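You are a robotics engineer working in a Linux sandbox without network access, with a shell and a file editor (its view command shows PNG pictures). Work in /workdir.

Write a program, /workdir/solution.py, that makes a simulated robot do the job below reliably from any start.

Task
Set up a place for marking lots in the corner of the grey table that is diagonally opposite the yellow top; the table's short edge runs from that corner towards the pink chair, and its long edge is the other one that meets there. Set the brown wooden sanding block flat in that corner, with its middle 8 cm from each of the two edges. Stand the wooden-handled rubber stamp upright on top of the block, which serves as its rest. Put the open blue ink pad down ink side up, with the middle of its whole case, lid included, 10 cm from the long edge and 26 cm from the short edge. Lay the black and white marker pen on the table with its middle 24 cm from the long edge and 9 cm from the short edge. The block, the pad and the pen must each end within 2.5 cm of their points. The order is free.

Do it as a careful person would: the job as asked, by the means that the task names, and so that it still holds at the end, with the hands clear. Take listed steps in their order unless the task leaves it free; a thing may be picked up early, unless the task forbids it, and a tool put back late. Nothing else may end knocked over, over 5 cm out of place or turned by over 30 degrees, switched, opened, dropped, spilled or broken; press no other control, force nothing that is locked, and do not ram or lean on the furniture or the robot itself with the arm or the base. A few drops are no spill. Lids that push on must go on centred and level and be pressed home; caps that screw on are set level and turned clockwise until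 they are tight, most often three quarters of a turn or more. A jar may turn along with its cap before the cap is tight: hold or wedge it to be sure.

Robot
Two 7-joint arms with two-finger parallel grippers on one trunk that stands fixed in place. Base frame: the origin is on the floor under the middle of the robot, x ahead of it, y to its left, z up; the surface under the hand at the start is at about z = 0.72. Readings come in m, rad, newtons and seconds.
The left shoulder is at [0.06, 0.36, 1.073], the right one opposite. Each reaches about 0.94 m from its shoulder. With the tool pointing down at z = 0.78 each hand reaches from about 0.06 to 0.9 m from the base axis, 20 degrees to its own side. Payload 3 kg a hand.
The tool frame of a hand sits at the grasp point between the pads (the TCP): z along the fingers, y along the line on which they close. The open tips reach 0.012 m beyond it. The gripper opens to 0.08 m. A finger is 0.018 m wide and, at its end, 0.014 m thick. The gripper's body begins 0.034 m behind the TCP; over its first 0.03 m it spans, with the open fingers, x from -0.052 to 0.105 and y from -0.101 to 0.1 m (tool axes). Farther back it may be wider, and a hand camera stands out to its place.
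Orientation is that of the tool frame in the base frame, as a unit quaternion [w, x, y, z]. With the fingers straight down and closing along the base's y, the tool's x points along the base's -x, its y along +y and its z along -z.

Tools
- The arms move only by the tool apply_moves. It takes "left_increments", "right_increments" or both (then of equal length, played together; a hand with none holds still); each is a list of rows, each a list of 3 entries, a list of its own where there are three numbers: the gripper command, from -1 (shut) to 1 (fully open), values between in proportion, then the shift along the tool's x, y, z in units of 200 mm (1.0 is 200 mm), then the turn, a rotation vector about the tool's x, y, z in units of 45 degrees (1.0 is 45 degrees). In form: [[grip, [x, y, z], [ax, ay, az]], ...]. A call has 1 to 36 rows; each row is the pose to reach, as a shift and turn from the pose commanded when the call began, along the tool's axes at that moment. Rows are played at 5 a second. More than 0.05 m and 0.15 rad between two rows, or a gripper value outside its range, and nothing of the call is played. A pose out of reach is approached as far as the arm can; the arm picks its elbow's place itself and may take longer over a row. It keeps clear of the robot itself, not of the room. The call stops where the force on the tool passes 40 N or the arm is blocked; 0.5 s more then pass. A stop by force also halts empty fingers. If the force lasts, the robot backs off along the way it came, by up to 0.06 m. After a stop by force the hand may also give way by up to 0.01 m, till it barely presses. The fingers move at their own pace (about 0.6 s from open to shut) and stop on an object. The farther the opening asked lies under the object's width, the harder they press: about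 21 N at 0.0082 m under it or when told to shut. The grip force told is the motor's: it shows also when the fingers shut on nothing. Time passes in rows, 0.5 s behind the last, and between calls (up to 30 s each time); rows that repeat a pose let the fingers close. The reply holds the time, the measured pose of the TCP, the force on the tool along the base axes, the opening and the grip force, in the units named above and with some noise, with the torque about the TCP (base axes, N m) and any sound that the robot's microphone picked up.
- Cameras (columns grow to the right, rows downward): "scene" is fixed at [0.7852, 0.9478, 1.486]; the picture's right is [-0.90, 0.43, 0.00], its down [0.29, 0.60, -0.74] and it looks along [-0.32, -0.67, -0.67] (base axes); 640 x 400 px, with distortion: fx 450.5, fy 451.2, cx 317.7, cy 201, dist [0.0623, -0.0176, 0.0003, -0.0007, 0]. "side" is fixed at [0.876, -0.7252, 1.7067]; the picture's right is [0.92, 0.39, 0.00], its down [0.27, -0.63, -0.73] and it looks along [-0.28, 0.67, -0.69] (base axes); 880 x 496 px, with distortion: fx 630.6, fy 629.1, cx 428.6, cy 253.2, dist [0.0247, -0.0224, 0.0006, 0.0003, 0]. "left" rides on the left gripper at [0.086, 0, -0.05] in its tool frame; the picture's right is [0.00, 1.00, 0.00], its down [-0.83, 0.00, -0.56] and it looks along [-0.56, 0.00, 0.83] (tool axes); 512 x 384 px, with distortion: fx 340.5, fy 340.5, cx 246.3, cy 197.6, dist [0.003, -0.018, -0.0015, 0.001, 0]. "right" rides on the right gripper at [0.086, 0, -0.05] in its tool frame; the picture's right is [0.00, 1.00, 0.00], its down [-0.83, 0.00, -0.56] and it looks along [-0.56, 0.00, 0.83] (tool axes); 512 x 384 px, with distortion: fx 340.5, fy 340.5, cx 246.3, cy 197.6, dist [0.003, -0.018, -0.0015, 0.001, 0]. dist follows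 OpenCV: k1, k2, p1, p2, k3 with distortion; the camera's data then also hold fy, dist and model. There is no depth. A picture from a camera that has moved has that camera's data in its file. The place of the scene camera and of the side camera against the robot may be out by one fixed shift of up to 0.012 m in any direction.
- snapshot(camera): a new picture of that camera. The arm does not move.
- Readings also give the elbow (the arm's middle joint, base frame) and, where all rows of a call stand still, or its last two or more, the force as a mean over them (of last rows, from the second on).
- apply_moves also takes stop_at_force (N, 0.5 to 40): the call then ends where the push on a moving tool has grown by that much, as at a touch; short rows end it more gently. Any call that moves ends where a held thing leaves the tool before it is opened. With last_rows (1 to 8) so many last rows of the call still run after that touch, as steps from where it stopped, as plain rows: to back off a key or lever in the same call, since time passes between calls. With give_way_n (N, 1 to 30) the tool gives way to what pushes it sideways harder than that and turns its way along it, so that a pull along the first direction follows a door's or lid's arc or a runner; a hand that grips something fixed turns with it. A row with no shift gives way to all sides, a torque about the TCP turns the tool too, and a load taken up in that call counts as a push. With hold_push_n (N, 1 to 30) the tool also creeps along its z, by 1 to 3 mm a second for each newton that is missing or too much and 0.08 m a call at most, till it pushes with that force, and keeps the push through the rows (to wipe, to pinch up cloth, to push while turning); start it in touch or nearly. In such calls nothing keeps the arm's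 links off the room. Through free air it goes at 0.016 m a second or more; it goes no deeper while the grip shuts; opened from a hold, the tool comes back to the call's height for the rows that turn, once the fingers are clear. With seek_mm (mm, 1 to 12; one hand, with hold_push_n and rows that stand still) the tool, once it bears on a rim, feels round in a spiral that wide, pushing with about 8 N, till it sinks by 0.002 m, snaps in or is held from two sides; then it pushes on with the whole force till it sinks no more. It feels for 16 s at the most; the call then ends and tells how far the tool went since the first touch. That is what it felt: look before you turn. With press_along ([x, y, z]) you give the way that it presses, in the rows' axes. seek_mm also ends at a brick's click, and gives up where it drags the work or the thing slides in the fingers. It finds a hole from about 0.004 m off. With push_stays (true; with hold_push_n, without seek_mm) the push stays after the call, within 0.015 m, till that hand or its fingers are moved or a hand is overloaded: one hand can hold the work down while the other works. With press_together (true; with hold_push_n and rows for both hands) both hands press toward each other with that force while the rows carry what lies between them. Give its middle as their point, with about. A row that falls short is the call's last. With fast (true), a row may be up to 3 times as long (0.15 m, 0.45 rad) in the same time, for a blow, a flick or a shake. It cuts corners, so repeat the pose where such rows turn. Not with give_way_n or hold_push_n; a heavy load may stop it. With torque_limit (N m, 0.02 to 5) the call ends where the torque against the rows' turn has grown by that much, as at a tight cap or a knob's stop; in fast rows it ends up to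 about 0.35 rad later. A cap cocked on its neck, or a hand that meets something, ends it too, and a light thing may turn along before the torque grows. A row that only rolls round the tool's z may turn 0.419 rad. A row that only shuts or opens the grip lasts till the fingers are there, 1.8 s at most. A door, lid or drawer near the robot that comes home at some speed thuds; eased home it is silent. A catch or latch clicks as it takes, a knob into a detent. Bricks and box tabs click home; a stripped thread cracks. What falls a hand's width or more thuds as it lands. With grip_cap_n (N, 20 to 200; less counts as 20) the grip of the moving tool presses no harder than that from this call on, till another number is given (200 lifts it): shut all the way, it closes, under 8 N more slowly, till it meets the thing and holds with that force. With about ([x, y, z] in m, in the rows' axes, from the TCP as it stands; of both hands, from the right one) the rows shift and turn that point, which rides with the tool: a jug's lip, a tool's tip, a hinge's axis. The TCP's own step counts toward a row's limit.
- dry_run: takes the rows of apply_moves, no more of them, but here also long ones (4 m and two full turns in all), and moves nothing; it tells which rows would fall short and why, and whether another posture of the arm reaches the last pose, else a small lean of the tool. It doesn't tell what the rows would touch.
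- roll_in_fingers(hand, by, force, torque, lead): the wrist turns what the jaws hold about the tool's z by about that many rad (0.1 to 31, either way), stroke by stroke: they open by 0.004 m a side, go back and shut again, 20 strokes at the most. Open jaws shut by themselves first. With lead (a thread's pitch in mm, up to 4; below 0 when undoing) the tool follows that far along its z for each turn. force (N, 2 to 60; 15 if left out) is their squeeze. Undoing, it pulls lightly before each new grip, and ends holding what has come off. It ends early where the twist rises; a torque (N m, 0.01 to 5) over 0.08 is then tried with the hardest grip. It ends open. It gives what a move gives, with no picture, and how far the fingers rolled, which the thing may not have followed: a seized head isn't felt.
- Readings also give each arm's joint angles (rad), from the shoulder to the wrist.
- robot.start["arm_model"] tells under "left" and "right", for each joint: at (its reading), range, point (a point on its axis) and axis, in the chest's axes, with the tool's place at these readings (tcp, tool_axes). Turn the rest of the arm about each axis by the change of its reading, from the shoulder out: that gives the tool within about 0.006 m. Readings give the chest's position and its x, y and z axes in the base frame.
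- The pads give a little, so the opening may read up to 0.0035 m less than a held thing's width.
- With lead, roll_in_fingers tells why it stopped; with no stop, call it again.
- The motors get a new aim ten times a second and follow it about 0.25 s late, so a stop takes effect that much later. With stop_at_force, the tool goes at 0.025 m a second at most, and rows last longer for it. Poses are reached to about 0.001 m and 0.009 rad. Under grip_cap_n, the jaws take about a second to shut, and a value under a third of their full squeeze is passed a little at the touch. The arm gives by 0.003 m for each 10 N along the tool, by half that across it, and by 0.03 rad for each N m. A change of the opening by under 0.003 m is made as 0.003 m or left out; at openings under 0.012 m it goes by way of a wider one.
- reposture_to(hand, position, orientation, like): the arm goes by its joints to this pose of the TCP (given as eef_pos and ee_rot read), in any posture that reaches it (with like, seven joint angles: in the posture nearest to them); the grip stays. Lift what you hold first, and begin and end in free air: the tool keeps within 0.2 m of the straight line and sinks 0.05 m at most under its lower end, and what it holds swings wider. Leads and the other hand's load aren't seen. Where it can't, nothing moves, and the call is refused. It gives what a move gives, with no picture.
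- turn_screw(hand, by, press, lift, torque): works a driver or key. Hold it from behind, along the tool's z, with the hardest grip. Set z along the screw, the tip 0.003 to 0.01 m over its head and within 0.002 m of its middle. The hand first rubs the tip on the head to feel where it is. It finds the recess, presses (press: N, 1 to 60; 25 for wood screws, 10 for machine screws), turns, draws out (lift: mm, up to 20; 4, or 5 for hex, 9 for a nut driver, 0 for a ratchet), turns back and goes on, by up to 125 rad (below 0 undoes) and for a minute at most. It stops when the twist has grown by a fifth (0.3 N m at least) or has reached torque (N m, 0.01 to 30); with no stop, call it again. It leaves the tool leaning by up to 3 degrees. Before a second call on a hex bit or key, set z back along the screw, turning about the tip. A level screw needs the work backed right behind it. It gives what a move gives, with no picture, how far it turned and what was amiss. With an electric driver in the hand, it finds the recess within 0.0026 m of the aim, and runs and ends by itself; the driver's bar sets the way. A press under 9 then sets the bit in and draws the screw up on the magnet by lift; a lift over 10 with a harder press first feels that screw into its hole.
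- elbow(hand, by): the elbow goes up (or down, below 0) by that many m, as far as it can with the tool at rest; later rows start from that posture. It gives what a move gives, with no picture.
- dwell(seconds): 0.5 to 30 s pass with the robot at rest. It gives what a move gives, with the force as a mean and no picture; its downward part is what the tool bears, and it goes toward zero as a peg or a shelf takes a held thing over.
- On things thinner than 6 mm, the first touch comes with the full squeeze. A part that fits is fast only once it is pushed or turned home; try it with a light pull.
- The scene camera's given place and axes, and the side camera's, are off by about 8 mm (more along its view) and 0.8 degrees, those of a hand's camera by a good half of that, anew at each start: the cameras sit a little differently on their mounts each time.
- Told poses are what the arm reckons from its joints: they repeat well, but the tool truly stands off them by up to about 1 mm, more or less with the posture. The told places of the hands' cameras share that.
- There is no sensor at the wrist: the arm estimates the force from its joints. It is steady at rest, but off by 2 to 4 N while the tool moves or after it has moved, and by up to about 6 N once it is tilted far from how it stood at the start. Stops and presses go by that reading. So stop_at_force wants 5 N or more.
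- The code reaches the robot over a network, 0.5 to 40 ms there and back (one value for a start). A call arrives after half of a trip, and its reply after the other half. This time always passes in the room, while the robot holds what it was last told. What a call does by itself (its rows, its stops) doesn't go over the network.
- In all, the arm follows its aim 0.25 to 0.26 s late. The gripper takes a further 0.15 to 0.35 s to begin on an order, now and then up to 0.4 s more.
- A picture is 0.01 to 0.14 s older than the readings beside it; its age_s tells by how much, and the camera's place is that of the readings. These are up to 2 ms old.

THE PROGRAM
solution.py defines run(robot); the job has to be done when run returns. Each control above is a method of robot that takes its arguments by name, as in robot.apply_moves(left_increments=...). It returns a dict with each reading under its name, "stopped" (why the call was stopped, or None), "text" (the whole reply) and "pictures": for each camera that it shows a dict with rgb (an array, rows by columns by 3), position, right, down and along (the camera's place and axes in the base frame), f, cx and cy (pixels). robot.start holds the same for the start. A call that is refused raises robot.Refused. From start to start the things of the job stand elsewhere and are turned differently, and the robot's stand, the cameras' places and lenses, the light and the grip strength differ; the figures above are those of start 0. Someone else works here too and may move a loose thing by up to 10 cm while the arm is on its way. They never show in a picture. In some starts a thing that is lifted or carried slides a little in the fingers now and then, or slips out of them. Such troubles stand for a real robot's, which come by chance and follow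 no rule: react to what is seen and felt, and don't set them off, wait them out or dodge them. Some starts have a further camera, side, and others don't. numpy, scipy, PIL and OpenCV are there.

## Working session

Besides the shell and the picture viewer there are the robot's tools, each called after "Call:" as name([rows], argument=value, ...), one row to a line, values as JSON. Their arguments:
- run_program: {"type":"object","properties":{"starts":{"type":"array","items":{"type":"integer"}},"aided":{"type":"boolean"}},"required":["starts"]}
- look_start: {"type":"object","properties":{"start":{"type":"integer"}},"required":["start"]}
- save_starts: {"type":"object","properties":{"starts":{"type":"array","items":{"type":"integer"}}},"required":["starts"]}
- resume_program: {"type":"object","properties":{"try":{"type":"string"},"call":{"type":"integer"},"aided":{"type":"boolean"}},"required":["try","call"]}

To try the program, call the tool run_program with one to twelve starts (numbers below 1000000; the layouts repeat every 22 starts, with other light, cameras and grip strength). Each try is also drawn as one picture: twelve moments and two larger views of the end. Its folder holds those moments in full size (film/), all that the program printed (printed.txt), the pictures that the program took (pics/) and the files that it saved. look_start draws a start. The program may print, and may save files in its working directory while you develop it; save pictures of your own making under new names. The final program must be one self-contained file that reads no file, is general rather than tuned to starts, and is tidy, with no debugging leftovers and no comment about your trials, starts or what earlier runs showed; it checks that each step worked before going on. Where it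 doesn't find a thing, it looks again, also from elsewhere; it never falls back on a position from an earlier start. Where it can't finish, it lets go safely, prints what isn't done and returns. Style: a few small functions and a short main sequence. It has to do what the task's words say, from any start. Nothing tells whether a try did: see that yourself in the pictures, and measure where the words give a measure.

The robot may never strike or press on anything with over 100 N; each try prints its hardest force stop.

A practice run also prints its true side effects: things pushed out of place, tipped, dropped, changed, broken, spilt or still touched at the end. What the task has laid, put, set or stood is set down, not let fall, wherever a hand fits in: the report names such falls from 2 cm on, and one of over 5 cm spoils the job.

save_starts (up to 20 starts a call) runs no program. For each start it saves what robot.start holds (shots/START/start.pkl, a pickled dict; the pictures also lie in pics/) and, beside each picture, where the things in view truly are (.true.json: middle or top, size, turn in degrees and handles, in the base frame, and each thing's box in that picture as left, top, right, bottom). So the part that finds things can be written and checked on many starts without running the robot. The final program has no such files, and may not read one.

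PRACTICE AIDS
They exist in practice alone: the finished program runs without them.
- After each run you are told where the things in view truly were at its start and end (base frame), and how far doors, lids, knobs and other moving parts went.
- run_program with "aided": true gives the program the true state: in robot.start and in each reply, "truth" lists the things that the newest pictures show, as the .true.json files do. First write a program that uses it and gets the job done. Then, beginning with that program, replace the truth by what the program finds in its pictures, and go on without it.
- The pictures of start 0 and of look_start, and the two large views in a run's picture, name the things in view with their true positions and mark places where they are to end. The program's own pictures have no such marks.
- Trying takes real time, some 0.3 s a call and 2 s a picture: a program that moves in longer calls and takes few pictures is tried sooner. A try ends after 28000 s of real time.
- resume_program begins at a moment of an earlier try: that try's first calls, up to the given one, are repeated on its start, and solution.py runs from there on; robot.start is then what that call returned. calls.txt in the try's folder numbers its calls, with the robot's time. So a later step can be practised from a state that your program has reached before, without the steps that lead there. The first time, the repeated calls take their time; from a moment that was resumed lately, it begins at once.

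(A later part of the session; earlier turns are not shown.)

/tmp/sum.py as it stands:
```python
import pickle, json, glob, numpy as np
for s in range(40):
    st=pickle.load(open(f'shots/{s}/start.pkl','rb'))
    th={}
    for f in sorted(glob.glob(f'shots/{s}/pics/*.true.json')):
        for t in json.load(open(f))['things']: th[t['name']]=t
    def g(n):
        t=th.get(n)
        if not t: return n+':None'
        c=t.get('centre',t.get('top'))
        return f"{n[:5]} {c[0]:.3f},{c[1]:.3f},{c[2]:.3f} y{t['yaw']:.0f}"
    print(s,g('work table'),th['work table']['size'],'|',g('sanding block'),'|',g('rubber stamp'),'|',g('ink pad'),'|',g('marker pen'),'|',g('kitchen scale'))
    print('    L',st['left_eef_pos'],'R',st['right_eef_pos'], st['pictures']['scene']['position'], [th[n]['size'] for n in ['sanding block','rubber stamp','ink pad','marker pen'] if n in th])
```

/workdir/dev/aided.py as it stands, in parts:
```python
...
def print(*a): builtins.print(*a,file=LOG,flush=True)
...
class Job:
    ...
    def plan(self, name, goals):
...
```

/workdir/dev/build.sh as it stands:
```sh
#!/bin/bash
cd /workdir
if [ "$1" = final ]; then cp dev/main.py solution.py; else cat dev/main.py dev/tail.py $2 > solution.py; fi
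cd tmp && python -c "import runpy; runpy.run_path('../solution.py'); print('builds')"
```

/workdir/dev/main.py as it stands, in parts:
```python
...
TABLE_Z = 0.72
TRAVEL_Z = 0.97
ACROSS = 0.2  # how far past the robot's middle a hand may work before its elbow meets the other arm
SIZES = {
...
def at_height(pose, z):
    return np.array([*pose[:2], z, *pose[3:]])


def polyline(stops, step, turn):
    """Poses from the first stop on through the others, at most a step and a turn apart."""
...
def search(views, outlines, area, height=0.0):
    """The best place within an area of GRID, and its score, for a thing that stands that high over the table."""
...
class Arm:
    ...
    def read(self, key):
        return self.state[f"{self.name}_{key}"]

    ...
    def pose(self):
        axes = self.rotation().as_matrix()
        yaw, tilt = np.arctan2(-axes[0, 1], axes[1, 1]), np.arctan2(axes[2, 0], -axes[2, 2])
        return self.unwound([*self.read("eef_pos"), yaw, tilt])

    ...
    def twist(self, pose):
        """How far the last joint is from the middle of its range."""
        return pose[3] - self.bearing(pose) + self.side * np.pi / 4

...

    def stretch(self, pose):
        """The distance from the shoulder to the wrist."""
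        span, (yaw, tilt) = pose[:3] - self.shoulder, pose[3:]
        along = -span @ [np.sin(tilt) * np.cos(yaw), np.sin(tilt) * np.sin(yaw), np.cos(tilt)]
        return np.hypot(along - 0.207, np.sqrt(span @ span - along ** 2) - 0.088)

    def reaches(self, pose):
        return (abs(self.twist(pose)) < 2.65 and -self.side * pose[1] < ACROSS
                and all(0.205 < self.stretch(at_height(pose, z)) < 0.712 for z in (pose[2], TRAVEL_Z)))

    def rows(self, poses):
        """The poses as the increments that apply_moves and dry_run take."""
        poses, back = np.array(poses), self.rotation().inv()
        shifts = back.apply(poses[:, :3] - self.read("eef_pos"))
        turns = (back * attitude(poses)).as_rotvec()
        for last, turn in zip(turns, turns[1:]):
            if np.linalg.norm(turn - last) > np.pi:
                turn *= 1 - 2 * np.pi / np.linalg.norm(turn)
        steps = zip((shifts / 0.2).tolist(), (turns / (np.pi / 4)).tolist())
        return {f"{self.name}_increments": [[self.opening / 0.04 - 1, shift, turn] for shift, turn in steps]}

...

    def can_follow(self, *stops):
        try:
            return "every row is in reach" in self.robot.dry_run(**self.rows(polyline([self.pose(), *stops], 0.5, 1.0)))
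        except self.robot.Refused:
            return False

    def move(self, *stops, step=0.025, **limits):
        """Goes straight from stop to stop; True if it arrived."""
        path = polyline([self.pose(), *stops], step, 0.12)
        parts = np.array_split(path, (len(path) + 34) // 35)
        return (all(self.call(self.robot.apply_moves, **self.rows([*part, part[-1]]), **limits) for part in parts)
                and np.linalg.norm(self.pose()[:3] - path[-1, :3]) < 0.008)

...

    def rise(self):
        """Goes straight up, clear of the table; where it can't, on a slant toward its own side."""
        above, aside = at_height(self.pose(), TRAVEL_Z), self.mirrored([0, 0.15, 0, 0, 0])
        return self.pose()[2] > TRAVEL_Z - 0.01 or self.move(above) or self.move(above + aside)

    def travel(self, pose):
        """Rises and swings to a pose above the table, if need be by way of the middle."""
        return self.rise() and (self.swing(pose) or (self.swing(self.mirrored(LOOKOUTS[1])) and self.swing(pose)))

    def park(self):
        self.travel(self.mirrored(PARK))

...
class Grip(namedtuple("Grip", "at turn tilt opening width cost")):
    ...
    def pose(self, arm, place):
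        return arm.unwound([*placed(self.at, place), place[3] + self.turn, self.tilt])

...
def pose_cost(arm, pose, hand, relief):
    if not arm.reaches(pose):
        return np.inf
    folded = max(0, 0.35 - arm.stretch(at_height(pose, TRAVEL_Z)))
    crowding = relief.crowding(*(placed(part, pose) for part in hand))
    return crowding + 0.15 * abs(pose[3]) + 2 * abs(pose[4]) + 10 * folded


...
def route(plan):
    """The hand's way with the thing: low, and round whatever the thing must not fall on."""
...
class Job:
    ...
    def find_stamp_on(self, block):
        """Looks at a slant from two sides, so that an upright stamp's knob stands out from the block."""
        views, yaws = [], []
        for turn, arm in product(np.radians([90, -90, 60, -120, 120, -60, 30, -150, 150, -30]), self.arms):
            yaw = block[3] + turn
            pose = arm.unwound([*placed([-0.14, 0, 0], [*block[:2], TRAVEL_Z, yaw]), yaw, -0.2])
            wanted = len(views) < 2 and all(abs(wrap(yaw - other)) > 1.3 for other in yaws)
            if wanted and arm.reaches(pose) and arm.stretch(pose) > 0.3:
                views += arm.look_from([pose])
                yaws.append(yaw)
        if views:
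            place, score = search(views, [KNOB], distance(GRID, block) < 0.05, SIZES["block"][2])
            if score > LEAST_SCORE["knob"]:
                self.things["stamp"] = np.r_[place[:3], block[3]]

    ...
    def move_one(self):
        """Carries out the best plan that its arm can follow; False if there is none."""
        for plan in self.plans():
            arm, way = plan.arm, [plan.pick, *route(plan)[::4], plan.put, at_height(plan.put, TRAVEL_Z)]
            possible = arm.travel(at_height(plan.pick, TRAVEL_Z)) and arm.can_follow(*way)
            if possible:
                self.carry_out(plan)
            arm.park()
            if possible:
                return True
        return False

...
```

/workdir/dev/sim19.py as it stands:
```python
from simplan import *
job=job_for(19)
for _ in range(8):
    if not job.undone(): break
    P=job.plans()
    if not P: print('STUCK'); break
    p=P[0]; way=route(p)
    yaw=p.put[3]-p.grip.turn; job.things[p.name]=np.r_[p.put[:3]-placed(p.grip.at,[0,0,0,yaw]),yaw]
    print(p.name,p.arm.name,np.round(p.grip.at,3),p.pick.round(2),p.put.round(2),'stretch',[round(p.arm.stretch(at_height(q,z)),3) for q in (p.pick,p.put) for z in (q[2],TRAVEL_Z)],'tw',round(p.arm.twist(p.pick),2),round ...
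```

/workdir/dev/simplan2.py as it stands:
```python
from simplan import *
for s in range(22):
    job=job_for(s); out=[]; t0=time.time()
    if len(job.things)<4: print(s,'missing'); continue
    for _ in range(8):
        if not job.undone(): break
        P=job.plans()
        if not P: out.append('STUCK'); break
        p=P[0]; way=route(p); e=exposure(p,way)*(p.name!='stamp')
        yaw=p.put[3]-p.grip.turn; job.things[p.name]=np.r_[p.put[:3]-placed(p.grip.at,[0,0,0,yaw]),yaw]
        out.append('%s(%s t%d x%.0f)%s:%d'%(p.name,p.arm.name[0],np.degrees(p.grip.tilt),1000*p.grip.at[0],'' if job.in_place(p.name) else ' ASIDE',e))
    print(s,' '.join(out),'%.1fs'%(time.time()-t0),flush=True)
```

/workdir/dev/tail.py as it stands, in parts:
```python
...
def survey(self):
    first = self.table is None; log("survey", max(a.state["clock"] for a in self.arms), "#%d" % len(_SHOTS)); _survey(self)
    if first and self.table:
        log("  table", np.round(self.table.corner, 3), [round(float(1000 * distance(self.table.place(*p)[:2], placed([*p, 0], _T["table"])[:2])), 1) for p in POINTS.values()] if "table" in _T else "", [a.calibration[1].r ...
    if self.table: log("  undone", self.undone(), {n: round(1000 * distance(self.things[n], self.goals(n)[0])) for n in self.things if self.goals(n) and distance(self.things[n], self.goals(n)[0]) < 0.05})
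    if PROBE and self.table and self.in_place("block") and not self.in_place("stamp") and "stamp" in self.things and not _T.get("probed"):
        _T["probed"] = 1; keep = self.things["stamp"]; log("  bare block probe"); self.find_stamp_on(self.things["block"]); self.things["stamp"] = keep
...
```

```bash
cd /workdir && python - <<'EOF'
p='dev/main.py'
s=open(p).read()
def rep(a,b):
    global s
    assert s.count(a)==1,(a,s.count(a))
    s=s.replace(a,b)
i=s.index('    def stretch(self, pose):'); j=s.index('    def rows(self, poses):')
s=s[:i]+'''    def stretch(self, pose):
        """The distances from the shoulder to the wrist on the way up from a pose."""
        spans, (yaw, tilt) = np.linspace(pose, at_height(pose, TRAVEL_Z), 7)[:, :3] - self.shoulder, pose[3:]
        along = -spans @ [np.sin(tilt) * np.cos(yaw), np.sin(tilt) * np.sin(yaw), np.cos(tilt)]
        return np.hypot(along - 0.207, np.sqrt((spans ** 2).sum(1) - along ** 2) - 0.088)

    def reaches(self, pose, least=0.22):
        stretch = self.stretch(pose)
        within = least < stretch.min() and stretch.max() < 0.712
        return within and abs(self.twist(pose)) < 2.65 and -self.side * pose[1] < ACROSS

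'''+s[j:]
i=s.index('    def can_follow(self, *stops):'); j=s.index('    def move(self, *stops')
s=s[:i]+'''    def can_follow(self, *stops):
        path = polyline([self.pose(), *stops], 0.025, 0.12)
        rows = self.rows([part[-1] for part in np.array_split(path, min(len(path), 36))])
        try:
            return "every row is in reach" in self.robot.dry_run(**rows)
        except self.robot.Refused:
            return False

'''+s[j:]
i=s.index('    def rise(self):'); j=s.index('    def travel(self, pose):')
s=s[:i]+'''    def rise(self):
        """Goes up clear of the table; where the other arm bars that, it first backs off to the robot's middle."""
        barred = self.pose()[2] < TRAVEL_Z - 0.01 and not self.move(at_height(self.pose(), TRAVEL_Z))
        if barred and self.side * self.pose()[1] < 0:
            middle = self.pose() * [1, 0, 1, 1, 1]
            self.move(middle, at_height(middle, TRAVEL_Z))
        return self.pose()[2] > CLEAR_Z

'''+s[j:]
rep('''TRAVEL_Z = 0.97
''','''CLEAR_Z = 0.89
TRAVEL_Z = 0.97
''')
rep('arm.stretch(at_height(pose, TRAVEL_Z)))','arm.stretch(pose).min())')
rep('if wanted and arm.reaches(pose) and arm.stretch(pose) > 0.3:','if wanted and arm.reaches(pose, least=0.3):')
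rep('*route(plan)[::4], plan.put','*route(plan), plan.put')
open(p,'w').write(s)
p='dev/tail.py'
s=open(p).read()
rep('for a in self.arms])\n    if self.table','for a in self.arms if a.calibration])\n    if self.table')
open(p,'w').write(s)
EOF
awk 'length>120{print FILENAME": "FNR": "length}' dev/main.py; sed -i 's/\[round(p.arm.stretch(at_height(q,z)),3) for q in (p.pick,p.put) for z in (q\[2\],TRAVEL_Z)\]/[float(p.arm.stretch(q).min().round(3)) for q in (p.pick,p.put)]/' dev/sim19.py; python dev/sim19.py; python dev/simplan2.py; dev/build.sh
```

```text
pen right [0.005 0.    0.014] [ 0.53 -0.19  0.73 -0.    0.  ] [ 0.45 -0.28  0.73  0.    0.  ] stretch [0.412, 0.306] tw -1.13 -0.99 0
pad left [ 0.    -0.035  0.017] [ 0.26  0.    0.74 -0.    0.  ] [ 0.31 -0.07  0.74  0.    0.  ] stretch [0.321, 0.414] tw 1.84 1.83 0
block left [0.    0.    0.017] [0.37 0.42 0.74 0.61 0.  ] [0.32 0.08 0.74 0.   0.  ] stretch [0.226, 0.292] tw 1.19 1.62 0
block right [0.   0.   0.02] [0.32 0.08 0.74 0.   0.52] [ 0.29 -0.29  0.74  0.    0.52] stretch [0.485, 0.265] tw -1.83 -1.08 1
stamp right [0.004 0.007 0.048] [ 0.61 -0.29  0.77 -0.59  0.52] [ 0.29 -0.3   0.8   1.05  0.52] stretch [0.558, 0.238] tw -1.5 -0.01 2
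0 pen(r t0 x5):0 block(l t0 x0):0 pad(l t0 x0):0 stamp(r t0 x0):0 2.1s
1 pen(r t0 x5):0 block(l t0 x0):8 pad(l t0 x0):0 stamp(r t0 x-0):0 2.0s
2 pen(r t0 x5):0 block(l t-12 x0):7 pad(l t0 x0):0 stamp(l t0 x0):0 2.1s
3 pen(r t0 x-25):0 block(l t0 x0):0 pad(l t0 x0):0 stamp(r t0 x0):0 2.3s
4 pen(r t0 x5):0 block(l t0 x0):0 pad(l t0 x0):0 stamp(r t0 x0):0 2.4s
5 pen(r t0 x5):0 block(l t29 x30):0 pad(l t0 x0):0 stamp(r t0 x0):0 2.1s
6 pen(r t0 x5):0 block(l t0 x0):0 pad(l t0 x0):0 stamp(r t0 x-0):0 2.3s
7 pen(r t0 x5):0 block(l t0 x0):0 pad(l t-20 x45):1 stamp(r t0 x-0):0 1.7s
8 pen(r t0 x5):0 block(l t-12 x30):0 pad(l t0 x0):0 stamp(r t0 x0):0 1.9s
9 block(l t0 x0):8 pad(l t0 x0):0 stamp(r t0 x0):0 pen(r t0 x5):0 1.8s
10 pen(r t0 x5):0 block(l t-20 x30):0 pad(l t0 x0):0 stamp(r t0 x0):0 2.0s
11 pen(r t0 x5):0 block(l t-20 x0):6 pad(l t0 x0):0 stamp(r t0 x0):0 2.0s
12 block(l t-20 x15):0 pad(l t0 x0):0 stamp(r t0 x0):0 pen(r t0 x5):0 2.2s
13 block(l t-20 x0):9 pad(l t0 x0):0 stamp(r t0 x0):0 pen(r t0 x5):0 2.2s
14 pen(r t0 x5):0 block(l t-20 x15):10 pad(l t0 x0):0 stamp(l t0 x0):0 2.2s
15 pen(r t0 x5):0 block(l t0 x0):0 pad(l t0 x0):0 stamp(l t0 x0):0 2.0s
16 pen(r t0 x5):0 block(l t-20 x30):0 pad(l t0 x0):0 stamp(r t0 x-0):0 2.3s
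17 block(l t-12 x0):2 pad(l t0 x0):0 stamp(r t0 x0):0 pen(r t0 x5):0 1.9s
18 pen(r t0 x5):0 block(l t-12 x0):0 pad(l t0 x0):0 stamp(l t0 x0):0 2.1s
19 pen(r t0 x5):0 pad(l t0 x0):0 block(l t0 x0) ASIDE:0 block(r t29 x0):1 stamp(r t29 x4):0 2.5s
20 pen(l t0 x5):0 block(l t-20 x30):0 pad(l t-12 x0):0 stamp(r t0 x0):0 1.7s
21 pen(r t0 x5):0 block(l t-12 x0):8 pad(l t0 x0):0 stamp(r t0 x0):0 2.1s
builds
```

```bash
cd /workdir && cat dev/main.py > solution.py; cat >> solution.py <<'EOF'


def run(robot):
    job = Job(robot)
    for A in job.arms:
        print(A.name, A.pose().round(3)); A.park(); print("  ->", A.pose().round(3), np.round(A.read("joint angles"), 2))
EOF
```

```text
(no output)
```

Call:
resume_program(try="runs/029_start85", call=134)

```text
start 85: the program ran to its end; ended at 261 s after 3 calls; force stops 0; side effects: none; picture: runs/031_start85/film.png
truly, at the start (base frame, m): sanding block middle [0.367, 0.425, 0.735], turned -145.0 degrees; work table top [0.578, 0.24, 0.72], turned -180.0 degrees; ink pad middle [0.26, -0.031, 0.728], turned -180.0 degrees; marker pen middle [0.535, -0.189, 0.729], turned -180.0 degrees; rubber stamp middle [0.619, -0.299, 0.759], turned 86.0 degrees; kitchen scale middle [0.595, 0.035, 0.729], turned -90.0 degrees; kitchen scale tare button middle [0.509, -0.02, 0.739], slid to -0.0 (shut 0.0, open 0.002); lot card middle [0.685, -0.285, 0.72], turned -90.0 degrees; storage box middle [0.693, 0.495, 0.788], turned -174.0 degrees; metal scoop middle [0.825, 0.115, 0.741], turned -176.0 degrees; lid middle [0.835, 0.005, 0.779], turned -180.0 degrees; red cord lock plunger middle [0.781, -0.24, 0.73], slid to -0.0 (shut 0.0, open 0.003); cord lock middle [0.785, -0.27, 0.73], turned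 -74.0 degrees; cord lock middle [0.784, -0.233, 0.73], turned -112.0 degrees; sample box middle [0.835, 0.005, 0.75], turned -180.0 degrees; red cord lock plunger middle [0.801, -0.209, 0.73], slid to -0.0 (shut 0.0, open 0.003)
truly, at the end (base frame, m): sanding block middle [0.292, -0.286, 0.735], turned -179.0 degrees; work table top [0.578, 0.24, 0.72], turned -180.0 degrees; ink pad middle [0.314, -0.106, 0.728], turned -179.0 degrees; marker pen middle [0.452, -0.275, 0.729], turned 180.0 degrees; rubber stamp middle [0.619, -0.299, 0.759], turned 86.0 degrees; storage box middle [0.693, 0.495, 0.788], turned -174.0 degrees; burred cord lock plunger middle [0.789, 0.755, 0.73], slid to -0.0 (shut 0.0, open 0.003); burred cord lock middle [0.789, 0.762, 0.73], turned -95.0 degrees; cord lock middle [0.86, 0.725, 0.73], turned -98.0 degrees; burred cord lock plunger middle [0.853, 0.755, 0.73], slid to -0.0 (shut 0.0, open 0.003)
truly, parts that move: kitchen scale tare button slides from 0 (shut) to 2 (open) mm: -0 at the start, -0 to -0 on the way, -0 at the end; red cord lock plunger slides from 0 (shut) to 3 (open) mm: -0 at the start, -0 to -0 on the way, -0 at the end; burred cord lock plunger slides from 0 (shut) to 3 (open) mm: -0 at the start, -0 to -0 on the way, -0 at the end
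left [ 0.566  0.6    1.04  -0.     0.   ]
  -> [ 0.566  0.6    1.04  -0.     0.   ] [-0.44  0.07 -0.01  2.07 -0.    1.   -0.44]
right [ 0.324 -0.286  0.736 -0.006 -0.004]
  -> [ 0.565 -0.6    1.04   0.004 -0.   ] [-0.52  0.06  0.07  2.07 -0.    1.   -0.44]
```

Call:
resume_program(try="runs/024_start107", call=68)

```text
start 107: the program ran to its end; ended at 141 s after 4 calls; force stops 0; side effects: none; picture: runs/032_start107/film.png
truly, at the start (base frame, m): sanding block middle [0.367, 0.425, 0.735], turned -145.0 degrees; work table top [0.578, 0.24, 0.72], turned 180.0 degrees; ink pad middle [0.26, -0.031, 0.728], turned 180.0 degrees; marker pen middle [0.535, -0.189, 0.729], turned 180.0 degrees; rubber stamp middle [0.619, -0.299, 0.759], turned 86.0 degrees; kitchen scale middle [0.595, 0.035, 0.729], turned -90.0 degrees; kitchen scale tare button middle [0.509, -0.02, 0.739], slid to -0.0 (shut 0.0, open 0.002); lot card middle [0.685, -0.285, 0.72], turned -90.0 degrees; metal scoop middle [0.825, 0.115, 0.741], turned -176.0 degrees; lid middle [0.835, 0.005, 0.779], turned 180.0 degrees; sample box middle [0.835, 0.005, 0.75], turned 180.0 degrees; cord lock middle [0.785, -0.27, 0.73], turned -74.0 degrees; cord lock middle [0.784, -0.233, 0.73], turned -112.0 degrees; test drawcord middle [0.82, -0.077, 0.721]; storage box middle [0.693, 0.495, 0.788], turned -174.0 degrees; red cord lock plunger middle [0.801, -0.209, 0.73], slid to -0.0 (shut 0.0, open 0.003)
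truly, at the end (base frame, m): sanding block middle [0.29, -0.286, 0.735], turned 179.0 degrees; work table top [0.578, 0.24, 0.72], turned 180.0 degrees; ink pad middle [0.26, -0.031, 0.728], turned 180.0 degrees; marker pen middle [0.448, -0.274, 0.729], turned 180.0 degrees; rubber stamp middle [0.619, -0.299, 0.759], turned 86.0 degrees; storage box middle [0.693, 0.495, 0.788], turned -174.0 degrees
truly, parts that move: kitchen scale tare button slides from 0 (shut) to 2 (open) mm: -0 at the start, -0 to -0 on the way, -0 at the end; red cord lock plunger slides from 0 (shut) to 3 (open) mm: -0 at the start, -0 to -0 on the way, -0 at the end; white cord lock plunger slides from 0 (shut) to 3 (open) mm: -0 at the start, -0 to -0 on the way, -0 at the end
left [ 0.29  -0.286  0.738 -0.004 -0.002]
  -> [ 0.566  0.6    1.039  0.    -0.002] [-0.52  0.07  0.08  2.07 -0.    1.   -0.44]
right [ 0.566 -0.6    1.04  -0.004  0.002]
  -> [ 0.566 -0.6    1.04  -0.004  0.002] [-0.38  0.07 -0.07  2.07  0.    1.01 -0.44]
```

```bash
cd /workdir && dev/build.sh
```

```text
builds
```

Call:
run_program(starts=[85,129,195,217,239,261,283,305], aided=true)

```text
start 85: the program ran to its end; ended at 359 s after 193 calls; force stops 0; side effects: none; picture: runs/033_start85/film.png
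truly, at the start (base frame, m): sanding block middle [0.367, 0.425, 0.735], turned -145.0 degrees; work table top [0.578, 0.24, 0.72], turned -180.0 degrees; ink pad middle [0.26, -0.031, 0.728], turned -180.0 degrees; marker pen middle [0.535, -0.189, 0.729], turned -180.0 degrees; rubber stamp middle [0.619, -0.299, 0.759], turned 86.0 degrees; kitchen scale middle [0.595, 0.035, 0.729], turned -90.0 degrees; kitchen scale tare button middle [0.509, -0.02, 0.739], slid to -0.0 (shut 0.0, open 0.002); lot card middle [0.685, -0.285, 0.72], turned -90.0 degrees; storage box middle [0.693, 0.495, 0.788], turned -174.0 degrees; metal scoop middle [0.825, 0.115, 0.741], turned -176.0 degrees; lid middle [0.835, 0.005, 0.779], turned -180.0 degrees; red cord lock plunger middle [0.781, -0.24, 0.73], slid to -0.0 (shut 0.0, open 0.003); cord lock middle [0.785, -0.27, 0.73], turned -74.0 degrees; cord lock middle [0.784, -0.233, 0.73], turned -112.0 degrees; sample box middle [0.835, 0.005, 0.75], turned -180.0 degrees; red cord lock plunger middle [0.801, -0.209, 0.73], slid to -0.0 (shut 0.0, open 0.003)
truly, at the end (base frame, m): sanding block middle [0.294, -0.286, 0.735], turned 180.0 degrees; work table top [0.578, 0.24, 0.72], turned -180.0 degrees; ink pad middle [0.315, -0.105, 0.728], turned -180.0 degrees; marker pen middle [0.453, -0.275, 0.729], turned -180.0 degrees; rubber stamp middle [0.294, -0.286, 0.789], turned 178.0 degrees; storage box middle [0.693, 0.495, 0.788], turned -174.0 degrees
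truly, parts that move: kitchen scale tare button slides from 0 (shut) to 2 (open) mm: -0 at the start, -0 to -0 on the way, -0 at the end; red cord lock plunger slides from 0 (shut) to 3 (open) mm: -0 at the start, -0 to -0 on the way, -0 at the end; white cord lock plunger slides from 0 (shut) to 3 (open) mm: -0 at the start, -0 to -0 on the way, -0 at the end; green cord lock plunger slides from 0 (shut) to 3 (open) mm: -0 at the start, -0 to -0 on the way, -0 at the end
Done: all four things are in their places.

start 129: the program ran to its end; ended at 514 s after 286 calls; force stops 0; side effects: none; picture: runs/033_start129/film.png
truly, at the start (base frame, m): sanding block middle [0.367, 0.425, 0.735], turned -145.0 degrees; work table top [0.578, 0.24, 0.72], turned 180.0 degrees; ink pad middle [0.26, -0.031, 0.728], turned 180.0 degrees; marker pen middle [0.535, -0.189, 0.729], turned 180.0 degrees; rubber stamp middle [0.619, -0.299, 0.759], turned 86.0 degrees; kitchen scale middle [0.595, 0.035, 0.729], turned -90.0 degrees; kitchen scale tare button middle [0.509, -0.02, 0.739], slid to -0.0 (shut 0.0, open 0.002); lot card middle [0.685, -0.285, 0.72], turned -90.0 degrees; red cord lock plunger middle [0.781, -0.24, 0.73], slid to -0.0 (shut 0.0, open 0.003); lid middle [0.835, 0.005, 0.779], turned 180.0 degrees; cord lock middle [0.784, -0.233, 0.73], turned -112.0 degrees; cord lock middle [0.785, -0.27, 0.73], turned -74.0 degrees; metal scoop middle [0.825, 0.115, 0.741], turned -176.0 degrees; red cord lock plunger middle [0.801, -0.209, 0.73], slid to -0.0 (shut 0.0, open 0.003); white cord lock plunger middle [0.81, -0.238, 0.73], slid to -0.0 (shut 0.0, open 0.003); cord lock middle [0.807, -0.204, 0.73], turned -139.0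 degrees
truly, at the end (base frame, m): sanding block middle [0.292, -0.289, 0.735], turned -180.0 degrees; work table top [0.578, 0.24, 0.72], turned 180.0 degrees; ink pad middle [0.311, -0.11, 0.728], turned 180.0 degrees; marker pen middle [0.447, -0.28, 0.729], turned 180.0 degrees; rubber stamp middle [0.292, -0.293, 0.789], turned -179.0 degrees; storage box middle [0.693, 0.495, 0.788], turned -174.0 degrees
truly, parts that move: kitchen scale tare button slides from 0 (shut) to 2 (open) mm: -0 at the start, -0 to -0 on the way, -0 at the end; red cord lock plunger slides from 0 (shut) to 3 (open) mm: -0 at the start, -0 to -0 on the way, -0 at the end; white cord lock plunger slides from 0 (shut) to 3 (open) mm: -0 at the start, -0 to -0 on the way, -0 at the end; green cord lock plunger slides from 0 (shut) to 3 (open) mm: -0 at the start, -0 to -0 on the way, -0 at the end
Done: all four things are in their places.

start 195: the program ran to its end; ended at 354 s after 193 calls; force stops 0; side effects: none; picture: runs/033_start195/film.png
truly, at the start (base frame, m): sanding block middle [0.367, 0.425, 0.735], turned -145.0 degrees; work table top [0.578, 0.24, 0.72], turned -180.0 degrees; ink pad middle [0.26, -0.031, 0.728], turned -180.0 degrees; marker pen middle [0.535, -0.189, 0.729], turned -180.0 degrees; rubber stamp middle [0.619, -0.299, 0.759], turned 86.0 degrees; lot card middle [0.685, -0.285, 0.72], turned -90.0 degrees; kitchen scale middle [0.595, 0.035, 0.729], turned -90.0 degrees; kitchen scale tare button middle [0.509, -0.02, 0.739], slid to -0.0 (shut 0.0, open 0.002); cord lock middle [0.785, -0.27, 0.73], turned -74.0 degrees; white cord lock plunger middle [0.787, -0.277, 0.73], slid to -0.0 (shut 0.0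, open 0.003); red cord lock plunger middle [0.781, -0.24, 0.73], slid to -0.0 (shut 0.0, open 0.003); cord lock middle [0.784, -0.233, 0.73], turned -112.0 degrees; cord lock middle [0.809, -0.298, 0.73], turned -20.0 degrees; cord lock middle [0.812, -0.264, 0.73], turned -38.0 degrees; white cord lock plunger middle [0.81, -0.238, 0.73], slid to -0.0 (shut 0.0, open 0.003); red cord lock plunger middle [0.801, -0.209, 0.73], slid to -0.0 (shut 0.0, open 0.003)
truly, at the end (base frame, m): sanding block middle [0.29, -0.286, 0.735], turned 180.0 degrees; work table top [0.578, 0.24, 0.72], turned -180.0 degrees; ink pad middle [0.312, -0.106, 0.728], turned -179.0 degrees; marker pen middle [0.448, -0.275, 0.729], turned -180.0 degrees; rubber stamp middle [0.29, -0.289, 0.789], turned 175.0 degrees; storage box middle [0.693, 0.495, 0.788], turned -174.0 degrees
truly, parts that move: kitchen scale tare button slides from 0 (shut) to 2 (open) mm: -0 at the start, -0 to -0 on the way, -0 at the end; white cord lock plunger slides from 0 (shut) to 3 (open) mm: -0 at the start, -0 to -0 on the way, -0 at the end; red cord lock plunger slides from 0 (shut) to 3 (open) mm: -0 at the start, -0 to -0 on the way, -0 at the end; green cord lock plunger slides from 0 (shut) to 3 (open) mm: -0 at the start, -0 to -0 on the way, -0 at the end
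Done: all four things are in their places.

start 217: the program ran to its end; ended at 422 s after 225 calls; force stops 0; side effects: none; picture: runs/033_start217/film.png
truly, at the start (base frame, m): sanding block middle [0.367, 0.425, 0.735], turned -145.0 degrees; work table top [0.578, 0.24, 0.72], turned 180.0 degrees; ink pad middle [0.26, -0.031, 0.728], turned 180.0 degrees; marker pen middle [0.535, -0.189, 0.729], turned 180.0 degrees; rubber stamp middle [0.619, -0.299, 0.759], turned 86.0 degrees; lot card middle [0.685, -0.285, 0.72], turned -90.0 degrees; kitchen scale middle [0.595, 0.035, 0.729], turned -90.0 degrees; lid middle [0.835, 0.005, 0.779], turned 180.0 degrees; kitchen scale tare button middle [0.509, -0.02, 0.739], slid to -0.0 (shut 0.0, open 0.002); metal scoop middle [0.825, 0.115, 0.741], turned -176.0 degrees; sample box middle [0.835, 0.005, 0.75], turned 180.0 degrees; red cord lock plunger middle [0.781, -0.24, 0.73], slid to -0.0 (shut 0.0, open 0.003); cord lock middle [0.785, -0.27, 0.73], turned -74.0 degrees; cord lock middle [0.784, -0.233, 0.73], turned -112.0 degrees; white cord lock plunger middle [0.787, -0.277, 0.73], slid to -0.0 (shut 0.0, open 0.003); red cord lock plunger middle [0.801, -0.209, 0.73], slid to -0.0 (shut 0.0, open 0.003)
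truly, at the end (base frame, m): sanding block middle [0.292, -0.285, 0.735], turned 180.0 degrees; work table top [0.578, 0.24, 0.72], turned 180.0 degrees; ink pad middle [0.313, -0.105, 0.728], turned 180.0 degrees; marker pen middle [0.45, -0.274, 0.729], turned 179.0 degrees; rubber stamp middle [0.295, -0.285, 0.789], turned 177.0 degrees; storage box middle [0.693, 0.495, 0.788], turned -174.0 degrees
truly, parts that move: kitchen scale tare button slides from 0 (shut) to 2 (open) mm: -0 at the start, -0 to -0 on the way, -0 at the end; red cord lock plunger slides from 0 (shut) to 3 (open) mm: -0 at the start, -0 to -0 on the way, -0 at the end; white cord lock plunger slides from 0 (shut) to 3 (open) mm: -0 at the start, -0 to -0 on the way, -0 at the end; green cord lock plunger slides from 0 (shut) to 3 (open) mm: -0 at the start, -0 to -0 on the way, -0 at the end
Done: all four things are in their places.

start 239: the program ran to its end; ended at 403 s after 225 calls; force stops 0; side effects: none; picture: runs/033_start239/film.png
truly, at the start (base frame, m): sanding block middle [0.367, 0.425, 0.735], turned -145.0 degrees; work table top [0.578, 0.24, 0.72], turned 180.0 degrees; ink pad middle [0.26, -0.031, 0.728], turned 180.0 degrees; marker pen middle [0.535, -0.189, 0.729], turned 180.0 degrees; rubber stamp middle [0.619, -0.299, 0.759], turned 86.0 degrees; kitchen scale middle [0.595, 0.035, 0.729], turned -90.0 degrees; kitchen scale tare button middle [0.509, -0.02, 0.739], slid to -0.0 (shut 0.0, open 0.002); lot card middle [0.685, -0.285, 0.72], turned -90.0 degrees; lid middle [0.835, 0.005, 0.779], turned 180.0 degrees; metal scoop middle [0.825, 0.115, 0.741], turned -176.0 degrees; sample box middle [0.835, 0.005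, 0.75], turned 180.0 degrees; cord lock middle [0.784, -0.233, 0.73], turned -112.0 degrees; cord lock middle [0.785, -0.27, 0.73], turned -74.0 degrees; test drawcord middle [0.82, -0.077, 0.721]; red cord lock plunger middle [0.801, -0.209, 0.73], slid to -0.0 (shut 0.0, open 0.003); cord lock middle [0.807, -0.204, 0.73], turned -139.0 degrees
truly, at the end (base frame, m): sanding block middle [0.292, -0.288, 0.735], turned -180.0 degrees; work table top [0.578, 0.24, 0.72], turned 180.0 degrees; ink pad middle [0.312, -0.108, 0.728], turned -180.0 degrees; marker pen middle [0.451, -0.277, 0.729], turned 180.0 degrees; rubber stamp middle [0.293, -0.289, 0.789], turned 1.0 degrees; storage box middle [0.693, 0.495, 0.788], turned -174.0 degrees
truly, parts that move: kitchen scale tare button slides from 0 (shut) to 2 (open) mm: -0 at the start, -0 to -0 on the way, -0 at the end; red cord lock plunger slides from 0 (shut) to 3 (open) mm: -0 at the start, -0 to -0 on the way, -0 at the end; white cord lock plunger slides from 0 (shut) to 3 (open) mm: -0 at the start, -0 to -0 on the way, -0 at the end; green cord lock plunger slides from 0 (shut) to 3 (open) mm: -0 at the start, -0 to -0 on the way, -0 at the end
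Done: all four things are in their places.

start 261: the program ran to its end; ended at 465 s after 256 calls; force stops 0; side effects: none; picture: runs/033_start261/film.png
truly, at the start (base frame, m): sanding block middle [0.367, 0.425, 0.735], turned -145.0 degrees; work table top [0.578, 0.24, 0.72], turned -180.0 degrees; ink pad middle [0.26, -0.031, 0.728], turned -180.0 degrees; marker pen middle [0.535, -0.189, 0.729], turned -180.0 degrees; rubber stamp middle [0.619, -0.299, 0.759], turned 86.0 degrees; kitchen scale tare button middle [0.509, -0.02, 0.739], slid to -0.0 (shut 0.0, open 0.002); kitchen scale middle [0.595, 0.035, 0.729], turned -90.0 degrees; lot card middle [0.685, -0.285, 0.72], turned -90.0 degrees; red cord lock plunger middle [0.781, -0.24, 0.73], slid to -0.0 (shut 0.0, open 0.003); cord lock middle [0.785, -0.27, 0.73], turned -74.0 degrees; cord lock middle [0.784, -0.233, 0.73], turned -112.0 degrees; white cord lock plunger middle [0.787, -0.277, 0.73], slid to -0.0 (shut 0.0, open 0.003); red cord lock plunger middle [0.801, -0.209, 0.73], slid to -0.0 (shut 0.0, open 0.003); cord lock middle [0.812, -0.264, 0.73], turned -38.0 degrees; cord lock middle [0.809, -0.298, 0.73], turned -20.0 degrees; white cord lock plunger middle [0.81, -0.238, 0.73], slid to -0.0 (shut 0.0, open 0.003)
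truly, at the end (base frame, m): sanding block middle [0.294, -0.286, 0.735], turned 0.0 degrees; work table top [0.578, 0.24, 0.72], turned -180.0 degrees; ink pad middle [0.313, -0.106, 0.728], turned -180.0 degrees; marker pen middle [0.45, -0.275, 0.729], turned -180.0 degrees; rubber stamp middle [0.294, -0.285, 0.789], turned -180.0 degrees; storage box middle [0.693, 0.495, 0.788], turned -174.0 degrees; burred cord lock middle [0.789, 0.762, 0.73], turned -95.0 degrees
truly, parts that move: kitchen scale tare button slides from 0 (shut) to 2 (open) mm: -0 at the start, -0 to -0 on the way, -0 at the end; red cord lock plunger slides from 0 (shut) to 3 (open) mm: -0 at the start, -0 to -0 on the way, -0 at the end; white cord lock plunger slides from 0 (shut) to 3 (open) mm: -0 at the start, -0 to -0 on the way, -0 at the end; green cord lock plunger slides from 0 (shut) to 3 (open) mm: -0 at the start, -0 to -0 on the way, -0 at the end
Done: all four things are in their places.

start 283: the program ran to its end; ended at 400 s after 219 calls; force stops 0; side effects: none; picture: runs/033_start283/film.png
truly, at the start (base frame, m): sanding block middle [0.367, 0.425, 0.735], turned -145.0 degrees; work table top [0.578, 0.24, 0.72], turned -180.0 degrees; ink pad middle [0.26, -0.031, 0.728], turned -180.0 degrees; marker pen middle [0.535, -0.189, 0.729], turned -180.0 degrees; rubber stamp middle [0.619, -0.299, 0.759], turned 86.0 degrees; kitchen scale middle [0.595, 0.035, 0.729], turned -90.0 degrees; kitchen scale tare button middle [0.509, -0.02, 0.739], slid to -0.0 (shut 0.0, open 0.002); lot card middle [0.685, -0.285, 0.72], turned -90.0 degrees; lid middle [0.835, 0.005, 0.779], turned -180.0 degrees; metal scoop middle [0.825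, 0.115, 0.741], turned -176.0 degrees; sample box middle [0.835, 0.005, 0.75], turned -180.0 degrees; cord lock middle [0.784, -0.233, 0.73], turned -112.0 degrees; cord lock middle [0.785, -0.27, 0.73], turned -74.0 degrees; red cord lock plunger middle [0.801, -0.209, 0.73], slid to -0.0 (shut 0.0, open 0.003); white cord lock plunger middle [0.81, -0.238, 0.73], slid to -0.0 (shut 0.0, open 0.003); cord lock middle [0.807, -0.204, 0.73], turned -139.0 degrees
truly, at the end (base frame, m): sanding block middle [0.291, -0.288, 0.735], turned 180.0 degrees; work table top [0.578, 0.24, 0.72], turned -180.0 degrees; ink pad middle [0.31, -0.108, 0.728], turned -180.0 degrees; marker pen middle [0.45, -0.278, 0.729], turned 180.0 degrees; rubber stamp middle [0.291, -0.291, 0.789], turned 177.0 degrees; storage box middle [0.693, 0.495, 0.788], turned -174.0 degrees; burred cord lock middle [0.789, 0.762, 0.73], turned -95.0 degrees
truly, parts that move: kitchen scale tare button slides from 0 (shut) to 2 (open) mm: -0 at the start, -0 to -0 on the way, -0 at the end; red cord lock plunger slides from 0 (shut) to 3 (open) mm: -0 at the start, -0 to -0 on the way, -0 at the end; white cord lock plunger slides from 0 (shut) to 3 (open) mm: -0 at the start, -0 to -0 on the way, -0 at the end; green cord lock plunger slides from 0 (shut) to 3 (open) mm: -0 at the start, -0 to -0 on the way, -0 at the end
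Done: all four things are in their places.

start 305: the program ran to its end; ended at 358 s after 192 calls; force stops 0; side effects: none; picture: runs/033_start305/film.png
truly, at the start (base frame, m): sanding block middle [0.367, 0.425, 0.735], turned -145.0 degrees; work table top [0.578, 0.24, 0.72], turned -180.0 degrees; ink pad middle [0.26, -0.031, 0.728], turned -180.0 degrees; marker pen middle [0.535, -0.189, 0.729], turned -180.0 degrees; rubber stamp middle [0.619, -0.299, 0.759], turned 86.0 degrees; kitchen scale middle [0.595, 0.035, 0.729], turned -90.0 degrees; kitchen scale tare button middle [0.509, -0.02, 0.739], slid to -0.0 (shut 0.0, open 0.002); lot card middle [0.685, -0.285, 0.72], turned -90.0 degrees; cord lock middle [0.785, -0.27, 0.73], turned -74.0 degrees; red cord lock plunger middle [0.781, -0.24, 0.73], slid to -0.0 (shut 0.0, open 0.003); cord lock middle [0.784, -0.233, 0.73], turned -112.0 degrees; cord lock middle [0.809, -0.298, 0.73], turned -20.0 degrees; cord lock middle [0.812, -0.264, 0.73], turned -38.0 degrees; white cord lock plunger middle [0.81, -0.238, 0.73], slid to -0.0 (shut 0.0, open 0.003); red cord lock plunger middle [0.801, -0.209, 0.73], slid to -0.0 (shut 0.0, open 0.003); cord lock middle [0.815, -0.232, 0.73], turned -131.0 degrees
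truly, at the end (base frame, m): sanding block middle [0.294, -0.286, 0.735], turned 180.0 degrees; work table top [0.578, 0.24, 0.72], turned -180.0 degrees; ink pad middle [0.31, -0.105, 0.728], turned 179.0 degrees; marker pen middle [0.453, -0.277, 0.729], turned -180.0 degrees; rubber stamp middle [0.296, -0.287, 0.789], turned -178.0 degrees; storage box middle [0.693, 0.495, 0.788], turned -174.0 degrees
truly, parts that move: kitchen scale tare button slides from 0 (shut) to 2 (open) mm: -0 at the start, -0 to -0 on the way, -0 at the end; red cord lock plunger slides from 0 (shut) to 3 (open) mm: -0 at the start, -0 to -0 on the way, -0 at the end; white cord lock plunger slides from 0 (shut) to 3 (open) mm: -0 at the start, -0 to -0 on the way, -0 at the end; green cord lock plunger slides from 0 (shut) to 3 (open) mm: -0 at the start, -0 to -0 on the way, -0 at the end
Done: all four things are in their places.
```

```bash
cd /workdir && python dev/sum.py 033 | cut -c1-420; grep -vE "^  [ST] " runs/033_start129/log.txt | cut -c1-170 | head -40
```

```text
033_start85 T5 pen(r) pad(l) block(l) block(r t30) stamp(r t30) | [] {pen: 2, block: 0, pad: 5, stamp: 1}
033_start129 T2 pen(r) !!slip pen(r) !!moved pen(r) pad(l) block(l) early22 block(r t30) early24 block(r t30) stamp(r t30) | [] {pen: 5, block: 5, pad: 6, stamp: 2}
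033_start195 T4 pen(r) pad(l) block(l) block(r t30) stamp(r t30) | [] {pen: 3, block: 2, pad: 3, stamp: 1}
033_start217 T5 pen(r) pad(l) !!slip pad(l) block(l) early21 block(r t30) stamp(r t30) | [] {pen: 1, block: 3, pad: 4, stamp: 2}
033_start239 T2 pen(r) pad(l) block(l) early23 block(r t30) stamp(r t30) !!slip stamp(r t30) | [] {pen: 1, block: 1, pad: 4, stamp: 1}
033_start261 T4 pen(r) pad(l) block(l) early22 block(r t30) !!slip block(r t30) !!slip block(r t30) stamp(r t30) | [] {pen: 3, block: 2, pad: 4, stamp: 3}
033_start283 T2 pen(r) pad(l) !!moved pad(l) block(l) block(r t30) stamp(r t30) | [] {pen: 2, block: 3, pad: 2, stamp: 3}
033_start305 T5 pen(r) pad(l) block(l) block(r t15) stamp(r t30) | [] {pen: 1, block: 1, pad: 0, stamp: 2}
S block 56 score [0.82 0.89 0.95] min@ 033_start129 max@ 033_start261 err [4.1 8.2] 033_start129
S block margin 46 score [0.47 0.55 0.7 ] min@ 033_start85 max@ 033_start261 err [0. 0.] 033_start85
S knob 8 score [0.57 0.61 0.66] min@ 033_start129 max@ 033_start217 err [1.6 2.5] 033_start261
S pad 56 score [0.63 0.66 0.72] min@ 033_start195 max@ 033_start85 err [3.  6.3] 033_start305
S pad margin 7 score [0.25 0.25 0.31] min@ 033_start195 max@ 033_start305 err [0. 0.] 033_start129
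S pen 56 score [0.93 0.97 0.98] min@ 033_start217 max@ 033_start129 err [1.8 5.1] 033_start129
S pen margin 56 score [0.34 0.52 0.56] min@ 033_start217 max@ 033_start195 err [0. 0.] 033_start85
S stamp 48 score [0.5  0.52 0.54] min@ 033_start305 max@ 033_start239 err [2.9 5.3] 033_start129
S stamp WRONG 8 score [0.17 0.2  0.23] min@ 033_start85 max@ 033_start195 err [708.4 735.6] 033_start129
S stamp margin 48 score [0.29 0.32 0.36] min@ 033_start195 max@ 033_start261 err [0. 0.] 033_start85
T block 57 score [0.71 0.94 1.  ] min@ 033_start261 max@ 033_start305 err [1.3 8.1] 033_start283
T pad 29 score [0.61 0.68 0.85] min@ 033_start217 max@ 033_start217 err [1.1 4.2] 033_start305
T pad absent 1 score [0.13 0.13 0.13] min@ 033_start283 max@ 033_start283 err [92.7 92.7] 033_start283
T pen 29 score [0.91 0.93 0.98] min@ 033_start195 max@ 033_start129 err [2.4 4. ] 033_start129
T pen absent 1 score [0.08 0.08 0.08] min@ 033_start129 max@ 033_start129 err [77.7 77.7] 033_start129
T stamp 27 score [0.49 0.63 0.73] min@ 033_start195 max@ 033_start239 err [1.3 4.8] 033_start129
survey 4.3 #0
  table [ 0.209 -0.368] [1.8, 1.2, 1.3] [[255.331, 328.075, 0.084], [249.192, 283.503, 0.096]]
  undone ['pen', 'block', 'pad', 'stamp'] {}
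take pen right [0.005 0.    0.014] tilt 0.0 [ 0.53 -0.19  0.97  0.02 -0.  ] 32.1
  shut 0.0154 OK 52.4
  carry to [ 0.444 -0.279  0.734 -0.004  0.   ] n 8 lift 0.016
  !! stopped right [ 0.463 -0.263  0.75  -0.002 -0.01 ] 0.0 stopped in row 7 (right hand): the held thing left the tool; the commanded pose is now the measured one 55.5
  shut 0.0 !! EMPTY 56.4
survey 62.3 #9
  undone ['pen', 'block', 'pad', 'stamp'] {'pen': 23}
take pen right [0.005 0.    0.014] tilt 0.0 [ 0.46 -0.26  0.97 -0.   -0.  ] 87.9
  !! take failed
survey 108.5 #18
  undone ['pen', 'block', 'pad', 'stamp'] {}
take pen right [0.005 0.    0.014] tilt 0.0 [ 0.48 -0.2   0.97 -0.5  -0.  ] 132.9
  shut 0.0156 OK 153.0
  carry to [ 0.444 -0.279  0.734 -0.004  0.   ] n 8 lift 0.016
  shut 0.0156 OK 157.3
  lower left 0.0060 [-1.  0.  1.]
survey 166.6 #27
  undone ['block', 'pad', 'stamp'] {'pen': 5}
take pad left [ 0.    -0.035  0.017] tilt 0.0 [0.26 0.   0.97 0.01 0.  ] 194.2
  shut 0.0751 OK 214.7
  carry to [ 0.31  -0.074  0.737 -0.004  0.   ] n 6 lift 0.016
  shut 0.0751 OK 219.4
  lower left 0.0061 [ 0. -1.  1.]
survey 229.6 #36
  undone ['block', 'stamp'] {'pen': 5, 'pad': 6}
take block left [0.    0.    0.017] tilt 0.0 [ 0.37  0.42  0.97  0.61 -0.  ] 256.1
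  shut 0.0619 OK 276.1
  carry to [0.316 0.076 0.737 0.    0.   ] n 19 lift 0.016
  shut 0.0613 OK 282.7
  lower left 0.0218 [-2. -1.  1.]
survey 291.7 #45
  undone ['block', 'stamp'] {'pen': 5, 'pad': 6}
take block right [0.   0.   0.02] tilt 30.0 [0.32 0.07 0.97 0.01 0.52] 318.9
  shut 0.0619 OK 339.4
  carry to [ 0.289 -0.289  0.74  -0.004  0.524] n 20 lift 0.041
  shut 0.0611 OK 350.7
  lower left 0.0244 [-0.  2.  2.]
```

```bash
cd /workdir && tail -36 runs/033_start239/log.txt | grep -E "stamp|knob|!!|carry|shut|lower" | cut -c1-190; python - <<'EOF'
import glob,collections,re
c=collections.Counter(); n=collections.Counter(); starts=set(); 
for f in sorted(glob.glob('runs/*/log.txt')):
    if f[5:8] in ('021',): continue
    name=None; k=0
    for l in open(f):
        if l.startswith('take'): name=l.split()[1]
        if 'carry to' in l: n[name]+=1; k+=1
        if 'left the tool' in l: c[name]+=1; print(f[5:-8],name,'carry#',k,re.search(r'row \d+',l)[0],end=' | ')
print(); print(c,n)
EOF
```

```text
  T stamp 0.62 shift 1.8 [ 0.618 -0.3    0.72   4.65 ] err 1.1 #42
  T stamp 0.68 shift 1.3 [ 0.618 -0.301  0.72   4.694] err 2.2 #43
  T stamp 0.66 shift 1.1 [ 0.619 -0.301  0.72   4.67 ] err 1.5 #44
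  shut 0.0252 OK 297.7
  carry to [ 0.285 -0.285  0.798 -0.532  0.524] n 21 lift 0.046
  !! stopped right [ 0.458 -0.213  0.785  0.249  0.52 ] 0.0 stopped in row 13 (right hand): the held thing left the tool; the commanded pose is now the measured one 302.1
  shut 0.0 !! EMPTY 303.0
  S stamp 0.20 [0.578 0.276 0.72  0.117] err 487.3 n=3
  S stamp 0.54 [ 0.514 -0.21   0.72   0.895] err 2.5 n=3
  undone ['stamp'] {'pen': 1, 'block': 1, 'pad': 3}
take stamp right [-0.008  0.     0.048] tilt 30.0 [ 0.51 -0.22  0.97  0.9   0.52] 333.4
  T stamp 0.73 shift 1.8 [ 0.516 -0.209  0.72   0.919] err 1.8 #51
  T stamp 0.72 shift 1.3 [ 0.515 -0.208  0.72   1.007] err 1.3 #52
  T stamp 0.70 shift 1.0 [ 0.515 -0.209  0.72   0.903] err 2.3 #53
  shut 0.0245 OK 352.3
  carry to [ 0.284 -0.289  0.798 -0.008  0.524] n 14 lift 0.046
  shut 0.0241 OK 358.6
  lower left 0.0059 [0. 1. 0.]
  S stamp 0.18 [0.578 0.274 0.72  0.225] err 630.9 up n=3
  S stamp 0.00 [ 0.456 -0.128  0.72  -0.248] err 229.8 up n=3
  S knob 0.60 [ 0.293 -0.289  0.75   5.512] err 0.3 up n=2
  undone [] {'pen': 1, 'block': 1, 'pad': 4, 'stamp': 1}
008_start18 None carry# 0 row 6 | 008_start19 None carry# 0 row 5 | 008_start19 None carry# 0 row 4 | 008_start19 None carry# 0 row 4 | 009_start20 None carry# 0 row 14 | 009_start20 None carry# 0 row 6 | 010_start1 None carry# 0 row 6 | 010_start1 None carry# 0 row 7 | 010_start4 None carry# 0 row 7 | 010_start6 None carry# 0 row 14 | 010_start6 None carry# 0 row 11 | 017_start15 block carry# 1 row 10 | 017_start15 block carry# 2 row 6 | 017_start19 pad carry# 2 row 5 | 017_start20 pen carry# 3 row 12 | 018_start16 block carry# 2 row 21 | 018_start20 pen carry# 1 row 7 | 019_start25 pad carry# 3 row 5 | 020_start29 pad carry# 1 row 16 | 023_start48 pad carry# 3 row 3 | 023_start49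 pad carry# 3 row 5 | 033_start129 pen carry# 1 row 7 | 033_start217 pad carry# 2 row 6 | 033_start239 stamp carry# 5 row 13 | 033_start261 block carry# 4 row 13 | 033_start261 block carry# 5 row 5 | 
Counter({None: 11, 'pad': 6, 'block': 5, 'pen': 3, 'stamp': 1}) Counter({'block': 84, 'pad': 70, 'pen': 65, 'stamp': 63})
```

```bash
cd /workdir && dev/build.sh final && cmp solution.py dev/main.py && cp dev/main.py dev/main_v4.py
```

```text
builds
```

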